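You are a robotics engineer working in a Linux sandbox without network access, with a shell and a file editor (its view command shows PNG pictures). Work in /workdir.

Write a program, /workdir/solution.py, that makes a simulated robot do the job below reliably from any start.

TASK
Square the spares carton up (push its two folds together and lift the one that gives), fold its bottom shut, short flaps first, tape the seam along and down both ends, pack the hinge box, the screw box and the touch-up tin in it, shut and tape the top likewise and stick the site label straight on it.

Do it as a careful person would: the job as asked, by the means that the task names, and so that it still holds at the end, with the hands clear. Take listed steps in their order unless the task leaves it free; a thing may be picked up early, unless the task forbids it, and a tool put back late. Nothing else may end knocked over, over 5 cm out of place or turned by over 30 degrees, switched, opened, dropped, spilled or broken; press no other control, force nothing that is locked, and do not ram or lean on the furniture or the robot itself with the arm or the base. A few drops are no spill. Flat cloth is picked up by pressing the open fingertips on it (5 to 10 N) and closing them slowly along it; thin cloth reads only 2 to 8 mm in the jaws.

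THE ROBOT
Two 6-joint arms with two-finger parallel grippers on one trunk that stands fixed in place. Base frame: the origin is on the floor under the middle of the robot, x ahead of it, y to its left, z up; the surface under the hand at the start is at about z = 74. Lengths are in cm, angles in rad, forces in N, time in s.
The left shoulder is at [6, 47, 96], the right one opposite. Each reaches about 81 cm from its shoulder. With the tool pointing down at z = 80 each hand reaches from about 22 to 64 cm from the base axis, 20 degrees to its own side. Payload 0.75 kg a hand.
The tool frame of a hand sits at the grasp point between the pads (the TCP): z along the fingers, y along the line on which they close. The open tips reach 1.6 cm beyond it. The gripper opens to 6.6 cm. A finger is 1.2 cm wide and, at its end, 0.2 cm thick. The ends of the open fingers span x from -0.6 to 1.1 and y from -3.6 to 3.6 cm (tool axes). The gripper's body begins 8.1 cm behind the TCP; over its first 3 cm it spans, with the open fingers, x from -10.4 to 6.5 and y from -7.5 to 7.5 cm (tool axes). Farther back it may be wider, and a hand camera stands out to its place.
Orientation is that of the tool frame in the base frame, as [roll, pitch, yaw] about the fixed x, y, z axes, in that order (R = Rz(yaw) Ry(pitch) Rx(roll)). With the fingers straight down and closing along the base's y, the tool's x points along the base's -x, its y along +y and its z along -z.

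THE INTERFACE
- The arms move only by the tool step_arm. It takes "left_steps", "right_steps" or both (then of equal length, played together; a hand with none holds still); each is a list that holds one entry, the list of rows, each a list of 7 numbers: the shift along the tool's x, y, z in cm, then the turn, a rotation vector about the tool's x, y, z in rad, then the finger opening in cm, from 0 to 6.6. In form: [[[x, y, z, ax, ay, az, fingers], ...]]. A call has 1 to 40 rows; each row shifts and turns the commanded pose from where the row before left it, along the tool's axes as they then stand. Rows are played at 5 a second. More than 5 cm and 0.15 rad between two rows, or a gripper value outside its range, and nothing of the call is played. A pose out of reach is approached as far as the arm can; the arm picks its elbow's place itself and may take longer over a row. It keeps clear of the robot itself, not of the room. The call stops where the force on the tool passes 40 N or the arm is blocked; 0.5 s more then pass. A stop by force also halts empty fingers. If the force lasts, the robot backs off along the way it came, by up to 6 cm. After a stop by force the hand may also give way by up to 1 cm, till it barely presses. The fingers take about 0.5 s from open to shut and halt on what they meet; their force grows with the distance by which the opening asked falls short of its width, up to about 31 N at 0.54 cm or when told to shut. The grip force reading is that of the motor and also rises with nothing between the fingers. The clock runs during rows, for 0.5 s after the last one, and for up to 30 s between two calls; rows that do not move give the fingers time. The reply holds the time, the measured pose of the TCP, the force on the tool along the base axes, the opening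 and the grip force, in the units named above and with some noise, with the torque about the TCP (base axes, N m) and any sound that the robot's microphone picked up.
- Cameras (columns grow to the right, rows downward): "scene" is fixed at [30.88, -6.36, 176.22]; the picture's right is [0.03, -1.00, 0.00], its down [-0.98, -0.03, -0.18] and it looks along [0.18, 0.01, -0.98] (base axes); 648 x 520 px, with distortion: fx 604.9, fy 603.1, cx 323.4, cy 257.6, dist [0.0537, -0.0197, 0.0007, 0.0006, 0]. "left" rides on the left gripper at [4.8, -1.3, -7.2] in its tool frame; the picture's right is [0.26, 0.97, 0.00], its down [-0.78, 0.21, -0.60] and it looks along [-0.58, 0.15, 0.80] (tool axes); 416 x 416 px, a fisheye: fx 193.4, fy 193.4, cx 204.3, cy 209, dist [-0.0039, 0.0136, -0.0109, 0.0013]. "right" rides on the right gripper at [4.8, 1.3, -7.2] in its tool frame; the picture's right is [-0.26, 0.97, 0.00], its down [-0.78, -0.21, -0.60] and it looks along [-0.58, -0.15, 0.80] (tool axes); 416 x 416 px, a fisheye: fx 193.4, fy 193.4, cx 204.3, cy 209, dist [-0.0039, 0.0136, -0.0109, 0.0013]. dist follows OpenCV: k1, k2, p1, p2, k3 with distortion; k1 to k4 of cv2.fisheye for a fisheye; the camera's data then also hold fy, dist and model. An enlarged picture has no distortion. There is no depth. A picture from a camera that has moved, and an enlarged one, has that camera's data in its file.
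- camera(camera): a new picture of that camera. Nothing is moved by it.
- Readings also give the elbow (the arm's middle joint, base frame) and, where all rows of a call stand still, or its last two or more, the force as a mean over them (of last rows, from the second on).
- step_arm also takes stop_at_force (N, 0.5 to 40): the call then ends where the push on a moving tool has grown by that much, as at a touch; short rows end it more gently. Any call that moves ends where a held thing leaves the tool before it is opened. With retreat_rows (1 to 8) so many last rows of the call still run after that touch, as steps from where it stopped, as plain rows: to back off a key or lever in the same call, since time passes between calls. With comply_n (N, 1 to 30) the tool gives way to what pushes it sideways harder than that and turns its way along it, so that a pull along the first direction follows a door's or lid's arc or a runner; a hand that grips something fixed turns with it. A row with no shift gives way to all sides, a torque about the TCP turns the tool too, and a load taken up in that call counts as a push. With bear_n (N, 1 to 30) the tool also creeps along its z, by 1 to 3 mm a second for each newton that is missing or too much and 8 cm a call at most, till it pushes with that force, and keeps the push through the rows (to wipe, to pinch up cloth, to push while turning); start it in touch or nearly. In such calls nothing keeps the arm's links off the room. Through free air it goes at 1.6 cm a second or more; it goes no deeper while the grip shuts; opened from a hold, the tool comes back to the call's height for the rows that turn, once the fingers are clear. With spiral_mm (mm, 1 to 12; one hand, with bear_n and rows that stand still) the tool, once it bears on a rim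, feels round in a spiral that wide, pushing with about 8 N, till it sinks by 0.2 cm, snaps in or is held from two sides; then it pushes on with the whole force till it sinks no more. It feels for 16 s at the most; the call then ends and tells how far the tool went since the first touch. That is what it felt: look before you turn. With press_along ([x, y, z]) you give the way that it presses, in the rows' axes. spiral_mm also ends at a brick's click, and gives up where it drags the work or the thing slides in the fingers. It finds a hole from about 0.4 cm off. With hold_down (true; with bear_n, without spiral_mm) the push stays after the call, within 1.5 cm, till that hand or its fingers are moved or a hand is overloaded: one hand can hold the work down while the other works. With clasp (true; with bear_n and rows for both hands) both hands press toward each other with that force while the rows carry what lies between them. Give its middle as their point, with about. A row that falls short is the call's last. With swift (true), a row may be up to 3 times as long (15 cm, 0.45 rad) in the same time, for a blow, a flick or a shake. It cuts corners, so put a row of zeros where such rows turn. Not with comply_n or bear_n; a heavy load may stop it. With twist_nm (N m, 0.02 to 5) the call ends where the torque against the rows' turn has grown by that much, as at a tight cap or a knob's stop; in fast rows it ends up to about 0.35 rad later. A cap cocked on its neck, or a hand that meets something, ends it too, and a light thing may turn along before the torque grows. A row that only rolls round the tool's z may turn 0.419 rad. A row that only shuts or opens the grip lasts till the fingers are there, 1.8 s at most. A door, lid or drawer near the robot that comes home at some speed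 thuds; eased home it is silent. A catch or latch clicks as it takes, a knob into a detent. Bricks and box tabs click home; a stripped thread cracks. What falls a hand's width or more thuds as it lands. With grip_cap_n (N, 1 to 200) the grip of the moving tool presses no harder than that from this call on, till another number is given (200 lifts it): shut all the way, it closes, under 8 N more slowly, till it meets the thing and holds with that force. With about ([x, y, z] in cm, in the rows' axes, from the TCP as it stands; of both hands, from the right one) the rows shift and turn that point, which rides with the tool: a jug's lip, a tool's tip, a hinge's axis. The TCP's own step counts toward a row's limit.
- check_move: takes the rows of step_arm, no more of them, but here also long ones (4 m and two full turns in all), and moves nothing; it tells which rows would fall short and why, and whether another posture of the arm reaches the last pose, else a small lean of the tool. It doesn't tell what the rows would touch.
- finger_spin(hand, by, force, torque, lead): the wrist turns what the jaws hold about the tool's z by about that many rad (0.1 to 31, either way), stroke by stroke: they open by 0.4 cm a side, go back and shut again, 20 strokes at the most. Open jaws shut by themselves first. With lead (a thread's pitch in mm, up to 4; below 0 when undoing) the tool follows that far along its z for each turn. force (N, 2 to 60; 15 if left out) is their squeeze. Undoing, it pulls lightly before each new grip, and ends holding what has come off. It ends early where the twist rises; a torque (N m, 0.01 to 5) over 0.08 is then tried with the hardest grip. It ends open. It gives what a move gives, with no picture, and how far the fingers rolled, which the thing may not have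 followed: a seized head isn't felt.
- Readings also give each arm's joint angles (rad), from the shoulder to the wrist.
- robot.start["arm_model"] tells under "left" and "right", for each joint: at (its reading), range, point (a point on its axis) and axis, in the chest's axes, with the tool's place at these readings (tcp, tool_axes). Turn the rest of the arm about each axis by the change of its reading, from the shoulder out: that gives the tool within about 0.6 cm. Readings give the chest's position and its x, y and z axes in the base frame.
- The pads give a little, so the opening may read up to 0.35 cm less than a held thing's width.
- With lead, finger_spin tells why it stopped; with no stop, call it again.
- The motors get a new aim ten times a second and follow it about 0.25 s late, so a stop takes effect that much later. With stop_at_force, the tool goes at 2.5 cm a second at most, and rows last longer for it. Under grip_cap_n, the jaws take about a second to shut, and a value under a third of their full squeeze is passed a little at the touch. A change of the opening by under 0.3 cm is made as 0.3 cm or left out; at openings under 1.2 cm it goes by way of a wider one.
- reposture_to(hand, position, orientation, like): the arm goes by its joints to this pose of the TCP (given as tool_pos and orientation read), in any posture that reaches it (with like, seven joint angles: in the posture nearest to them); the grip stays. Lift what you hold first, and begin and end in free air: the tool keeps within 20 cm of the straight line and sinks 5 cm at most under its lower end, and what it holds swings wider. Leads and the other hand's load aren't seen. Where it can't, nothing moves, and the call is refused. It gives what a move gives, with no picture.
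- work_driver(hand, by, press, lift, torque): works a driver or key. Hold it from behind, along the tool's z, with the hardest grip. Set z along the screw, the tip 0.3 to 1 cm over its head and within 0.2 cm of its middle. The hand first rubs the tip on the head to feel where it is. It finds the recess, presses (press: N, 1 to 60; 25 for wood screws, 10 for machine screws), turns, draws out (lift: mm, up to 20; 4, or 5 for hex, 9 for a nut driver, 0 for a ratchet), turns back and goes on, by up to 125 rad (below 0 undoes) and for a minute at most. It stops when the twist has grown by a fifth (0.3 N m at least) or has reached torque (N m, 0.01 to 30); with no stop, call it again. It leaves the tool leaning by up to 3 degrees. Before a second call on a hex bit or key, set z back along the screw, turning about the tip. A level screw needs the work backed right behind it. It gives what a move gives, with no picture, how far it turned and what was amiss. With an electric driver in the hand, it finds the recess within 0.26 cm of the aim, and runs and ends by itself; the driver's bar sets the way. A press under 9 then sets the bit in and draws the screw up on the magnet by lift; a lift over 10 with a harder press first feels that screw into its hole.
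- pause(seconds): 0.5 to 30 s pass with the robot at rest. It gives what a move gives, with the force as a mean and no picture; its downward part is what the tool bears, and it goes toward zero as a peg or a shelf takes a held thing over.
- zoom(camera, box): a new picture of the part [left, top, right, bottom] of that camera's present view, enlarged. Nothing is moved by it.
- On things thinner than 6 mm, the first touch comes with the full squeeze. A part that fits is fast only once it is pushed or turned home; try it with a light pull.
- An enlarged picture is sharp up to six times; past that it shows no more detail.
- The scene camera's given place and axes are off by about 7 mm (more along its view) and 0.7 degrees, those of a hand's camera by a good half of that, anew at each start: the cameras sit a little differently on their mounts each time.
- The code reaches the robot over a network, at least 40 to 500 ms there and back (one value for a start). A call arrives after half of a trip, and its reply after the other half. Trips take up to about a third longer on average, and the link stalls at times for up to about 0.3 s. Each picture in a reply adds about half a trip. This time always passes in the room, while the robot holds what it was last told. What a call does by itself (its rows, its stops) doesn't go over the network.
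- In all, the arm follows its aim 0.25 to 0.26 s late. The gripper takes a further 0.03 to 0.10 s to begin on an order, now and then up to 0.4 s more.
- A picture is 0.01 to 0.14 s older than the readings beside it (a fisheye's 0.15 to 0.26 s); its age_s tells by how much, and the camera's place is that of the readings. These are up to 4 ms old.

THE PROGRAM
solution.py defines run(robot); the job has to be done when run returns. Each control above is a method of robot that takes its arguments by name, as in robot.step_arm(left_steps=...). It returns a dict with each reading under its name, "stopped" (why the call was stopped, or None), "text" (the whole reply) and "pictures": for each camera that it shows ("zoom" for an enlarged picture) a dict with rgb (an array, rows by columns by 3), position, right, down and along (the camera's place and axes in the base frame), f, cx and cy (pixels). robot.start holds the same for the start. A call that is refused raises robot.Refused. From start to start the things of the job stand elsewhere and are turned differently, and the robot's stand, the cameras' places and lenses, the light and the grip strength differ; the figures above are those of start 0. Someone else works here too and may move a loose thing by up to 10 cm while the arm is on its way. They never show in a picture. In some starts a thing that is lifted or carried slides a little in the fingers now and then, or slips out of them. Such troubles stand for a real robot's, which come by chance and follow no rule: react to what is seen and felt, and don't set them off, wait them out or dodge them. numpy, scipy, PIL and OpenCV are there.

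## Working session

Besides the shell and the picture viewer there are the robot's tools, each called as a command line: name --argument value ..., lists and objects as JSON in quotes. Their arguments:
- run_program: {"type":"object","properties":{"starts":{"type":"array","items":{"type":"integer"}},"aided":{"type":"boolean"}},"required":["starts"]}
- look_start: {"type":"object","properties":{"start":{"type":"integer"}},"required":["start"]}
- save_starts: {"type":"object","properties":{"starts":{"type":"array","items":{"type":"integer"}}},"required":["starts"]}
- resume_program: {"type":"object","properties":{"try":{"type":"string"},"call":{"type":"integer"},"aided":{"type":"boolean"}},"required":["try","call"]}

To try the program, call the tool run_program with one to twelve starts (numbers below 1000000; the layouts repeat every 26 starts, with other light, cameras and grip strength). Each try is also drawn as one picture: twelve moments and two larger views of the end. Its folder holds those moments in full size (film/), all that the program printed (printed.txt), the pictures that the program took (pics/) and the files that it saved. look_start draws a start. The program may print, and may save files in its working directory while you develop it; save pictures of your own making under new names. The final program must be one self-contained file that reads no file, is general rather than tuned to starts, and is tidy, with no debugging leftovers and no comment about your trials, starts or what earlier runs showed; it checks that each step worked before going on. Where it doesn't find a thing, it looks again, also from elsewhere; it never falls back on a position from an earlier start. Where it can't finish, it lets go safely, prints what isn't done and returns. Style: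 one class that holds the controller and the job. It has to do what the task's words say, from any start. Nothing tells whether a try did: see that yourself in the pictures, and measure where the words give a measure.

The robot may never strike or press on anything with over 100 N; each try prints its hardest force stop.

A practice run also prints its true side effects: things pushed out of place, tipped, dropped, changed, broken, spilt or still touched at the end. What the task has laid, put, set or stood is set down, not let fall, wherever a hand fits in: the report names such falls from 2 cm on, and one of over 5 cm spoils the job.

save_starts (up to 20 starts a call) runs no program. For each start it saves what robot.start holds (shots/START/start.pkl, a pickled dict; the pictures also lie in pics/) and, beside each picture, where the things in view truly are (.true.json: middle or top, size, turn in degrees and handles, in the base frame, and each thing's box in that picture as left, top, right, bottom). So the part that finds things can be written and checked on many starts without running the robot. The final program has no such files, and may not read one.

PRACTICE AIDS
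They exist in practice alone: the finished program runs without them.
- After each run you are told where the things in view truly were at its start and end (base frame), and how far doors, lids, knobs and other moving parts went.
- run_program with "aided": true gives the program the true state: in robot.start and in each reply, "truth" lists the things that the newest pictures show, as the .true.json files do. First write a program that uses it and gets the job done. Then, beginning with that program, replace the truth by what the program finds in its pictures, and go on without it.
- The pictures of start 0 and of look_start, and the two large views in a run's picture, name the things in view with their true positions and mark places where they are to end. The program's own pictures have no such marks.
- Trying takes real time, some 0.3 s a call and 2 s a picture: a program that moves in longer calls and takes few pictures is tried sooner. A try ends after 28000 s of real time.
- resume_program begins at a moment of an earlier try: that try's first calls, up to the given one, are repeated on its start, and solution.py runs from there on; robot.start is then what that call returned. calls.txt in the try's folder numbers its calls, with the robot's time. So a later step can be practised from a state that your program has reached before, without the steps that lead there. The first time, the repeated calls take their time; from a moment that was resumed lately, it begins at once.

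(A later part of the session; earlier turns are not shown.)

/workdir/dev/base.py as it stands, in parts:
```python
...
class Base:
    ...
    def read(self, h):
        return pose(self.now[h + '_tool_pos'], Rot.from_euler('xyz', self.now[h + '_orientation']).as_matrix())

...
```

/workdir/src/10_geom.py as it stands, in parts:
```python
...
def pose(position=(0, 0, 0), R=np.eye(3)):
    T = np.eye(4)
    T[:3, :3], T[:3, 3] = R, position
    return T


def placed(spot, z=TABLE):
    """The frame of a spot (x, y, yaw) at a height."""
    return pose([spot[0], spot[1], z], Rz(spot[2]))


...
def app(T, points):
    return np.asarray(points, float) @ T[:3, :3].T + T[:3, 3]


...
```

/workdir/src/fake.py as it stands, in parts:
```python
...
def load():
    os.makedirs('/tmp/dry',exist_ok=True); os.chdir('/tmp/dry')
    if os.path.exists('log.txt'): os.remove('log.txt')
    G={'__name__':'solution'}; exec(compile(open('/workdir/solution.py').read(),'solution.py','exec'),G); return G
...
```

View /tmp/a.png

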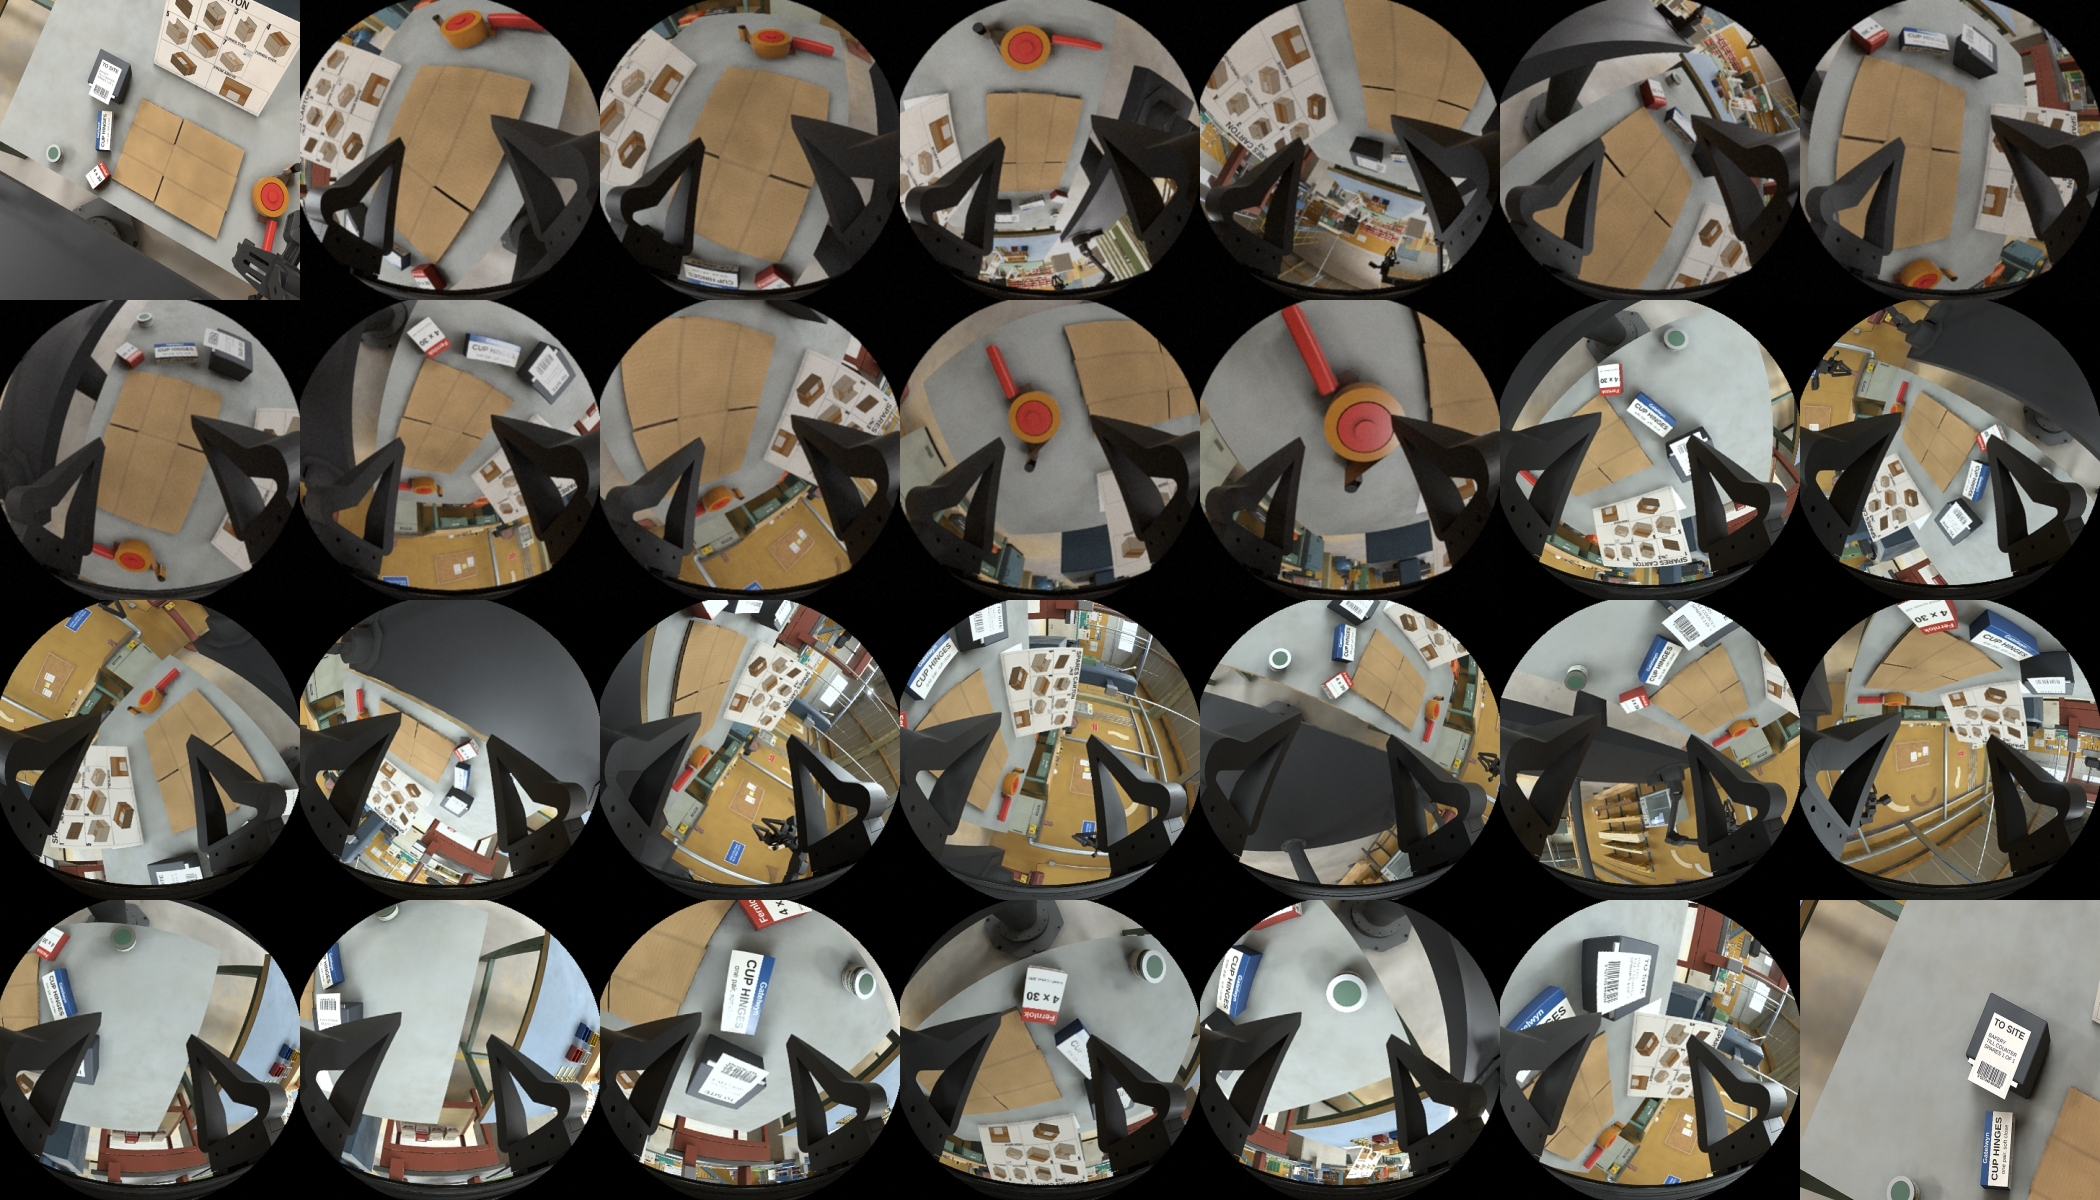

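```bash
cd /workdir/src; cat > 30_vision.py <<'E'

# ---------------------------------------------------------------- pictures

def camera_pose(picture):
    R = Rotation.from_matrix(np.column_stack([picture['right'], picture['down'], picture['along']]))
    return pose(picture['position'], R.as_matrix())


def project(picture, eye, points):
    """The pixels at which a camera at the pose eye sees these points."""
    d = (np.asarray(points, float) - eye[:3, 3]) @ eye[:3, :3]
    x, y, z = d[..., 0], d[..., 1], d[..., 2]
    if picture.get('model') == 'fisheye':
        r = np.hypot(x, y) + 1e-9
        angle = np.arctan2(r, z)
        scale = angle * np.polyval([*picture['dist'][::-1], 1], np.minimum(angle, 1.3) ** 2) / r
        x, y = x * scale, y * scale
    else:
        x, y = x / z, y / z
        k1, k2, p1, p2, k3 = picture.get('dist', np.zeros(5))
        r2 = np.minimum(x * x + y * y, 1.5)
        scale = 1 + r2 * (k1 + r2 * (k2 + r2 * k3))
        x, y = x * scale + 2 * p1 * x * y + p2 * (r2 + 2 * x * x), y * scale + 2 * p2 * x * y + p1 * (r2 + 2 * y * y)
    return np.stack([picture['cx'] + picture['f'] * x, picture['cy'] + picture.get('fy', picture['f']) * y], axis=-1)


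def sample(image, pixels):
    """The image's values at these pixels, 0 outside it."""
    pixels = np.float32(pixels)
    return cv2.remap(image, pixels[..., 0], pixels[..., 1], cv2.INTER_LINEAR)


def grid(xs, ys, z):
    return np.stack([*np.meshgrid(xs, ys, indexing='ij'), np.full((len(xs), len(ys)), float(z))], axis=-1)

E
cat > vz.py <<'E'
import sys,glob,pickle,os
os.chdir('/workdir/src')
exec(''.join(open(f).read() for f in sorted(glob.glob('[1-8]*.py'))))
np.set_printoptions(precision=2, suppress=True, linewidth=220)
STARTS=[31,45,47,49,37,38,42,32,35,28,46,41]
def dumps(s,run='059'): return [pickle.load(open(f,'rb')) for f in sorted(glob.glob(f'/workdir/runs/{run}_start{s}/dump/*.pkl'))]
def show(ims,cols,name='/tmp/a.png'):
    H=max(i.shape[0] for i in ims); W=max(i.shape[1] for i in ims)
    ims=[i if i.ndim==3 else np.dstack([i]*3) for i in ims]
    ims=[np.pad(np.clip(i,0,255).astype(np.uint8),((0,H-i.shape[0]+2),(0,W-i.shape[1]+2),(0,0))) for i in ims]
    while len(ims)%cols: ims.append(ims[0]*0)
    cv2.imwrite(name,np.vstack([np.hstack(ims[i:i+cols]) for i in range(0,len(ims),cols)])[...,::-1])
E
python3 - <<'E'
from vz import *
ims=[]
for s in STARTS:
    D=dumps(s); T=D[-1]['things']
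    for n,z,r,a in (('hinge box',77.6,8,0),('screw box',77.8,6,0),('touch-up tin',78,5,0),('site label',81.5,11,0),('red tape gun',79.5,18,0)):
        if n not in T: ims.append(np.zeros((150,150,3))); continue
        F=placed([*T[n]['centre'][:2],T[n]['yaw']],z); g=np.linspace(-r,r,150)
        best=None
        for d in D[-4:]:
            im=sample(d['pic']['rgb'],project(d['pic'],camera_pose(d['pic']),app(F,grid(-g,-g,0))))
            if best is None or (im.sum(2)>0).mean()>(best.sum(2)>0).mean(): best=im
        ims.append(best)
show([ims[5*i+j] for j in range(5) for i in range(12)],12)
E
```

```text
(no output)
```

View /tmp/a.png

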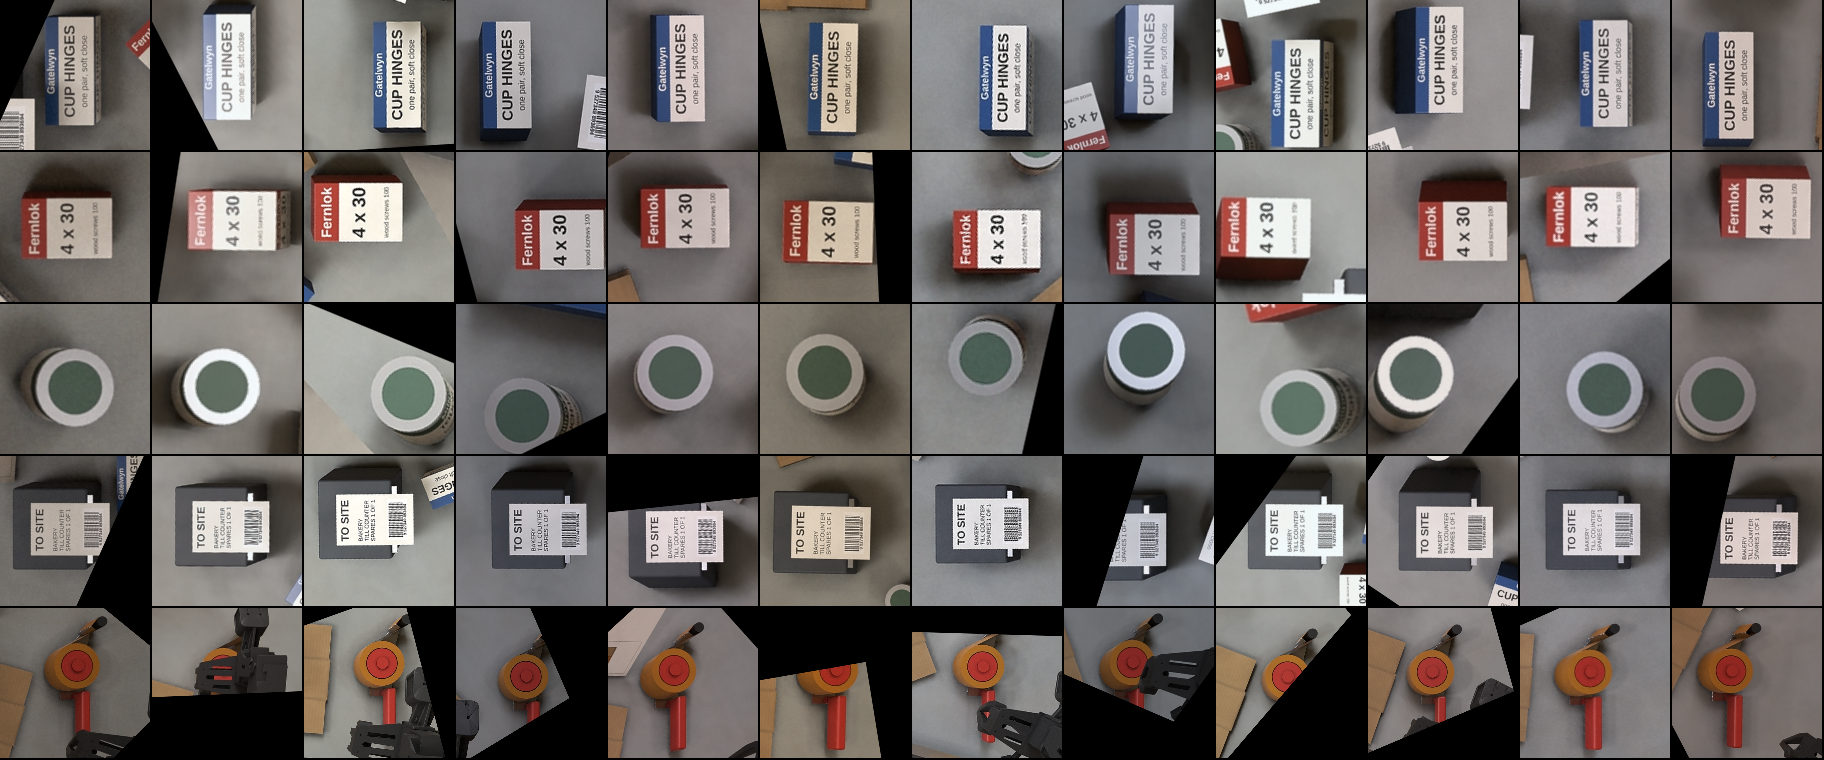

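```bash
cd /workdir; ls -la src dev
```

```text
dev:
total 256
drwxr-xr-x 2 agent agent 4096 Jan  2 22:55 .
drwxr-xr-x 8 agent agent 4096 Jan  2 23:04 ..
-rw-r--r-- 1 agent agent 8051 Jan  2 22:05 base.py
-rw-r--r-- 1 agent agent 3322 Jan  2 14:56 calib.py
-rw-r--r-- 1 agent agent 3411 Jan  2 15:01 calib2.py
-rw-r--r-- 1 agent agent 4059 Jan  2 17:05 dev.py
-rw-r--r-- 1 agent agent 1847 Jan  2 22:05 dry.py
-rw-r--r-- 1 agent agent 1753 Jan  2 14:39 e1.py
-rw-r--r-- 1 agent agent 1003 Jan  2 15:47 e10.py
-rw-r--r-- 1 agent agent 1238 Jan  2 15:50 e11.py
-rw-r--r-- 1 agent agent  950 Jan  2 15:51 e12.py
-rw-r--r-- 1 agent agent 1191 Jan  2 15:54 e13.py
-rw-r--r-- 1 agent agent  852 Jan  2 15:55 e14.py
-rw-r--r-- 1 agent agent 1004 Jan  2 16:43 e15.py
-rw-r--r-- 1 agent agent 1122 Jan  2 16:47 e16.py
-rw-r--r-- 1 agent agent 1440 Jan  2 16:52 e17.py
-rw-r--r-- 1 agent agent  863 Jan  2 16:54 e18.py
-rw-r--r-- 1 agent agent  753 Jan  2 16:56 e19.py
-rw-r--r-- 1 agent agent 1675 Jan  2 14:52 e2.py
-rw-r--r-- 1 agent agent  931 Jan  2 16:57 e20.py
-rw-r--r-- 1 agent agent 1115 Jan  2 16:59 e21.py
-rw-r--r-- 1 agent agent  831 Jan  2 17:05 e22.py
-rw-r--r-- 1 agent agent 1248 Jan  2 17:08 e23.py
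-rw-r--r-- 1 agent agent 1012 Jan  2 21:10 e24.py
-rw-r--r-- 1 agent agent  568 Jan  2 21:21 e25.py
-rw-r--r-- 1 agent agent  846 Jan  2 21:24 e26.py
-rw-r--r-- 1 agent agent 1030 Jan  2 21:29 e27.py
-rw-r--r-- 1 agent agent 1433 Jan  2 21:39 e28.py
-rw-r--r-- 1 agent agent 1186 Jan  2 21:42 e29.py
-rw-r--r-- 1 agent agent 1123 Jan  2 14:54 e3.py
-rw-r--r-- 1 agent agent 2024 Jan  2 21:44 e30.py
-rw-r--r-- 1 agent agent 1728 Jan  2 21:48 e31.py
-rw-r--r-- 1 agent agent  913 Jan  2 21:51 e32.py
-rw-r--r-- 1 agent agent 1304 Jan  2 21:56 e33.py
-rw-r--r-- 1 agent agent 1017 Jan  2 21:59 e34.py
-rw-r--r-- 1 agent agent  947 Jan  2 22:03 e35.py
-rw-r--r-- 1 agent agent 1424 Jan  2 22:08 e36.py
-rw-r--r-- 1 agent agent  796 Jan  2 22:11 e37.py
-rw-r--r-- 1 agent agent 1460 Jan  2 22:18 e38.py
-rw-r--r-- 1 agent agent 1186 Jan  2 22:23 e39.py
-rw-r--r-- 1 agent agent  862 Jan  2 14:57 e4.py
-rw-r--r-- 1 agent agent 1116 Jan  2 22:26 e40.py
-rw-r--r-- 1 agent agent  764 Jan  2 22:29 e41.py
-rw-r--r-- 1 agent agent  739 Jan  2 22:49 e42.py
-rw-r--r-- 1 agent agent  950 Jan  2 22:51 e43.py
-rw-r--r-- 1 agent agent 1406 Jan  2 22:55 e44.py
-rw-r--r-- 1 agent agent 1804 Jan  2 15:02 e5.py
-rw-r--r-- 1 agent agent 1528 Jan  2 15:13 e6.py
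-rw-r--r-- 1 agent agent 1261 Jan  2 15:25 e7.py
-rw-r--r-- 1 agent agent 1014 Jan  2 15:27 e8.py
-rw-r--r-- 1 agent agent 1272 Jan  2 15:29 e9.py
-rw-r--r-- 1 agent agent 2672 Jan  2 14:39 kin.py
-rw-r--r-- 1 agent agent  745 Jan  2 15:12 layouts.py
-rw-r--r-- 1 agent agent 6768 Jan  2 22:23 lib.py
-rw-r--r-- 1 agent agent  238 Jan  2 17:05 mk.py
-rw-r--r-- 1 agent agent 5719 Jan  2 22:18 plan.py
-rw-r--r-- 1 agent agent  724 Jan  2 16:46 stiff.py
-rw-r--r-- 1 agent agent  572 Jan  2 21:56 t1.py
-rw-r--r-- 1 agent agent  502 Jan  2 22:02 t2.py
-rw-r--r-- 1 agent agent 1547 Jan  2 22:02 t2lib.py
-rw-r--r-- 1 agent agent 1889 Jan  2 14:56 viz.py

src:
total 52
drwxr-xr-x 2 agent agent  4096 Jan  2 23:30 .
drwxr-xr-x 8 agent agent  4096 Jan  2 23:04 ..
-rw-r--r-- 1 agent agent  6619 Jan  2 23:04 10_geom.py
-rw-r--r-- 1 agent agent  1481 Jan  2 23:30 30_vision.py
-rw-r--r-- 1 agent agent 12121 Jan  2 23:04 40_motion.py
-rw-r--r-- 1 agent agent  3929 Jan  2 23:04 dev_overlay.py
-rw-r--r-- 1 agent agent  2568 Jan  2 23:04 fake.py
-rw-r--r-- 1 agent agent   389 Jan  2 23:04 mk.py
-rw-r--r-- 1 agent agent   783 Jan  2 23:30 vz.py
-rw-r--r-- 1 agent agent  2918 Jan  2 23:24 x_collect.py
```

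```bash
cd /workdir/src; cat 10_geom.py; cat 30_vision.py
```

```text
"""Makes up, packs, tapes and labels the spares carton with two arms.

Lengths are in cm, forces in N; joint angles are in rad, all other angles in degrees.
"""
import itertools
import math

import cv2
import numpy as np
from scipy.ndimage import map_coordinates
from scipy.spatial.transform import Rotation

# ---------------------------------------------------------------- poses

X, Y, Z = np.eye(3)
TABLE = 74.0


def sin(angle):
    return math.sin(math.radians(angle))


def cos(angle):
    return math.cos(math.radians(angle))


def wrap(angle, period=360):
    return (angle + period / 2) % period - period / 2


def norm(v):
    return np.linalg.norm(v, axis=-1)


def unit(v):
    return np.asarray(v, float) / norm(v)


def Rx(angle):
    c, s = cos(angle), sin(angle)
    return np.array([[1.0, 0, 0], [0, c, -s], [0, s, c]])


def Ry(angle):
    c, s = cos(angle), sin(angle)
    return np.array([[c, 0, s], [0, 1.0, 0], [-s, 0, c]])


def Rz(angle):
    c, s = cos(angle), sin(angle)
    return np.array([[c, -s, 0], [s, c, 0], [0, 0, 1.0]])


def rotvec(R):
    return Rotation.from_matrix(R).as_rotvec()


def rotation(vector):
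    return cv2.Rodrigues(np.asarray(vector, float))[0]


def axes(z, x):
    """The rotation with this z axis whose x axis is nearest to x."""
    z = unit(z)
    y = unit(np.cross(z, x))
    return np.column_stack([np.cross(y, z), y, z])


def pose(position=(0, 0, 0), R=np.eye(3)):
    T = np.eye(4)
    T[:3, :3], T[:3, 3] = R, position
    return T


def placed(spot, z=TABLE):
    """The frame of a spot (x, y, yaw) at a height."""
    return pose([spot[0], spot[1], z], Rz(spot[2]))


def inv(T):
    return pose(-T[:3, :3].T @ T[:3, 3], T[:3, :3].T)


def app(T, points):
    return np.asarray(points, float) @ T[:3, :3].T + T[:3, 3]


def shifted(T, step):
    return pose(T[:3, 3] + step, T[:3, :3])


def back(T, distance):
    return shifted(T, -distance * T[:3, 2])


def blend(A, B, t):
    R = A[:3, :3] @ rotation(rotvec(A[:3, :3].T @ B[:3, :3]) * t)
    return pose(A[:3, 3] + t * (B[:3, 3] - A[:3, 3]), R)


def apart(A, B):
    """Distance and turn (rad) between two poses."""
    turn = math.acos(min(1, max(-1, ((A[:3, :3] * B[:3, :3]).sum() - 1) / 2)))
    return float(norm(B[:3, 3] - A[:3, 3])), turn


def tip_at(point, R, tip=(0, 0, 1.6)):
    """The tool pose that brings a point of the hand, the fingertips by default, to this place."""
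    return pose(np.asarray(point, float) - R @ np.array(tip, float), R)


DOWN = axes(-Z, -X)

# ---------------------------------------------------------------- the arms

HANDS = ('left', 'right')
SIDE = {'left': 1, 'right': -1}
OTHER = {'left': 'right', 'right': 'left'}
UPPER_ARM, FOREARM, HAND, CRANK = 30.59, 30.0, 20.0, 0.1974
LIMITS = np.array([[-3.05, 3.05], [-1.815, 1.2217], [0.035, 3.106], [-3.054, 3.054], [-1.8326, 2.199], [-3.054, 3.054]])
STIFFNESS = np.array([72.0, 320.0, 260.0, 75.0, 100.0, 12.0])  # N m per rad
TRAIL_UP = np.array([3, 8, 7, 5, 5, 6]) / 1000  # how far friction holds each joint back
TRAIL_DOWN = np.array([3, 6, 10, 5, 5, 6]) / 1000
SWEEP = np.array([50, 45, 35, 15, 20, 8.0])  # how far each joint moves the hand, per rad


def shoulder(hand):
    return np.array([6.0, 47.0 * SIDE[hand], 96.0])


def links(hand, q):
    """Tool pose, elbow and wrist at these joint angles."""
    a = np.degrees(q)
    R = Rz(-SIDE[hand] * a[0])
    elbow = shoulder(hand) + R @ Ry(a[1] + math.degrees(CRANK))[:, 2] * UPPER_ARM
    R = R @ Ry(a[1] + a[2])
    wrist = elbow + R[:, 2] * FOREARM
    R = R @ Rz(-SIDE[hand] * a[3]) @ Ry(a[4]) @ Rz(-SIDE[hand] * a[5])
    return pose(wrist + R[:, 2] * HAND, R), elbow, wrist


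def fk(hand, q):
    return links(hand, q)[0]


def ik(hand, T):
    """Joint angles with the wrist bent down and flipped over, and the reach that the arm has to spare."""
    m = -SIDE[hand]
    w = T[:3, 3] - T[:3, 2] * HAND - shoulder(hand)
    spare = UPPER_ARM + FOREARM - norm(w)
    d = float(np.clip(norm(w), 1, UPPER_ARM + FOREARM - 1e-6))
    head, lean = math.atan2(w[1], w[0]), math.atan2(math.hypot(w[0], w[1]), w[2])
    upper = lean - math.acos((UPPER_ARM ** 2 + d * d - FOREARM ** 2) / (2 * UPPER_ARM * d)) - CRANK
    fore = lean + math.acos((FOREARM ** 2 + d * d - UPPER_ARM ** 2) / (2 * FOREARM * d))
    W = (Rz(math.degrees(head)) @ Ry(math.degrees(fore))).T @ T[:3, :3]
    bend = math.acos(max(-1, min(1, W[2, 2])))
    return [np.array([m * head, upper, fore - upper, m * math.atan2(s * W[1, 2], s * W[0, 2]), s * bend,
                      m * math.atan2(s * W[2, 1], -s * W[2, 0])]) for s in (1, -1)], spare


def ik_near(hand, T, near):
    options, spare = ik(hand, T)
    for q in options:
        q[[3, 5]] += 2 * math.pi * np.round((near - q)[[3, 5]] / (2 * math.pi))
    return min(options, key=lambda q: np.abs(q - near).sum()), spare


def give(hand, q, force, point):
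    """How far the joints yield when this point of the hand exerts this force (both in tool axes)."""
    if not force.any():
        return np.zeros(6)
    T = fk(hand, q)
    lever = np.array([app(fk(hand, q + d), point) - app(T, point) for d in np.eye(6) * 1e-4]) * 100
    return lever @ (T[:3, :3] @ force) / STIFFNESS


def hand_balls(hand, jaw):
    """The hand as balls (x, y, z, radius) in its tool frame."""
    eye = -1.3 * SIDE[hand]
    balls = [(0, y, -9.5, 2.0) for y in (-6, -3, 0, 3, 6)]
    for s in (1, -1):
        balls += [(0, s * (jaw / 2 + 0.1), 1.0, 0.7), (-0.2, s * (jaw / 2 + 0.4), -0.3, 1.1),
                  (-0.7, s * (jaw / 2 + 0.8), -2.3, 1.7), (-1.4, s * (jaw / 2 + 1.3), -5.4, 2.6)]
    return np.array(balls + [(-8, 0, -12, 3.3), (-4, 0, -12.5, 2.2), (5, eye, -7.8, 1.9), (3.2, eye, -10.5, 2.0),
                             (0, 0, -13, 3.7), (0, 0, -17, 3.7)])


def carried(T, balls):
    return np.column_stack([app(T, balls[:, :3]), balls[:, 3]])


def block(T, size):
    """An obstacle: a box of this size about the frame T."""
    return inv(T), np.asarray(size, float) / 2


def gap(balls, obstacle):
    T, half = obstacle
    d = np.abs(app(T, balls[:, :3])) - half
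    return float((norm(np.maximum(d, 0)) + np.minimum(d.max(axis=1), 0) - balls[:, 3]).min())


def gap_between(a, b):
    return float((norm(a[:, None, :3] - b[None, :, :3]) - a[:, None, 3] - b[None, :, 3]).min())


STAND = {'table': block(pose([60, 0, 64]), [200, 200, 20]), 'plate': block(pose([0, 0, 74]), [39, 140, 20]),
         'mast': block(pose([-14, 0, 110]), [12, 16, 120])}
NO_LOAD = {'balls': np.zeros((0, 4)), 'point': np.array([0, 0, 1.6]), 'weight': 0.0, 'middle': np.zeros(3)}
REST = np.array([0.0, -0.45, 1.85, 0.0, 1.55, 0.0])


# ---------------------------------------------------------------- pictures

def camera_pose(picture):
    R = Rotation.from_matrix(np.column_stack([picture['right'], picture['down'], picture['along']]))
    return pose(picture['position'], R.as_matrix())


def project(picture, eye, points):
    """The pixels at which a camera at the pose eye sees these points."""
    d = (np.asarray(points, float) - eye[:3, 3]) @ eye[:3, :3]
    x, y, z = d[..., 0], d[..., 1], d[..., 2]
    if picture.get('model') == 'fisheye':
        r = np.hypot(x, y) + 1e-9
        angle = np.arctan2(r, z)
        scale = angle * np.polyval([*picture['dist'][::-1], 1], np.minimum(angle, 1.3) ** 2) / r
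        x, y = x * scale, y * scale
    else:
        x, y = x / z, y / z
        k1, k2, p1, p2, k3 = picture.get('dist', np.zeros(5))
        r2 = np.minimum(x * x + y * y, 1.5)
        scale = 1 + r2 * (k1 + r2 * (k2 + r2 * k3))
        x, y = x * scale + 2 * p1 * x * y + p2 * (r2 + 2 * x * x), y * scale + 2 * p2 * x * y + p1 * (r2 + 2 * y * y)
    return np.stack([picture['cx'] + picture['f'] * x, picture['cy'] + picture.get('fy', picture['f']) * y], axis=-1)


def sample(image, pixels):
    """The image's values at these pixels, 0 outside it."""
    pixels = np.float32(pixels)
    return cv2.remap(image, pixels[..., 0], pixels[..., 1], cv2.INTER_LINEAR)


def grid(xs, ys, z):
    return np.stack([*np.meshgrid(xs, ys, indexing='ij'), np.full((len(xs), len(ys)), float(z))], axis=-1)
```

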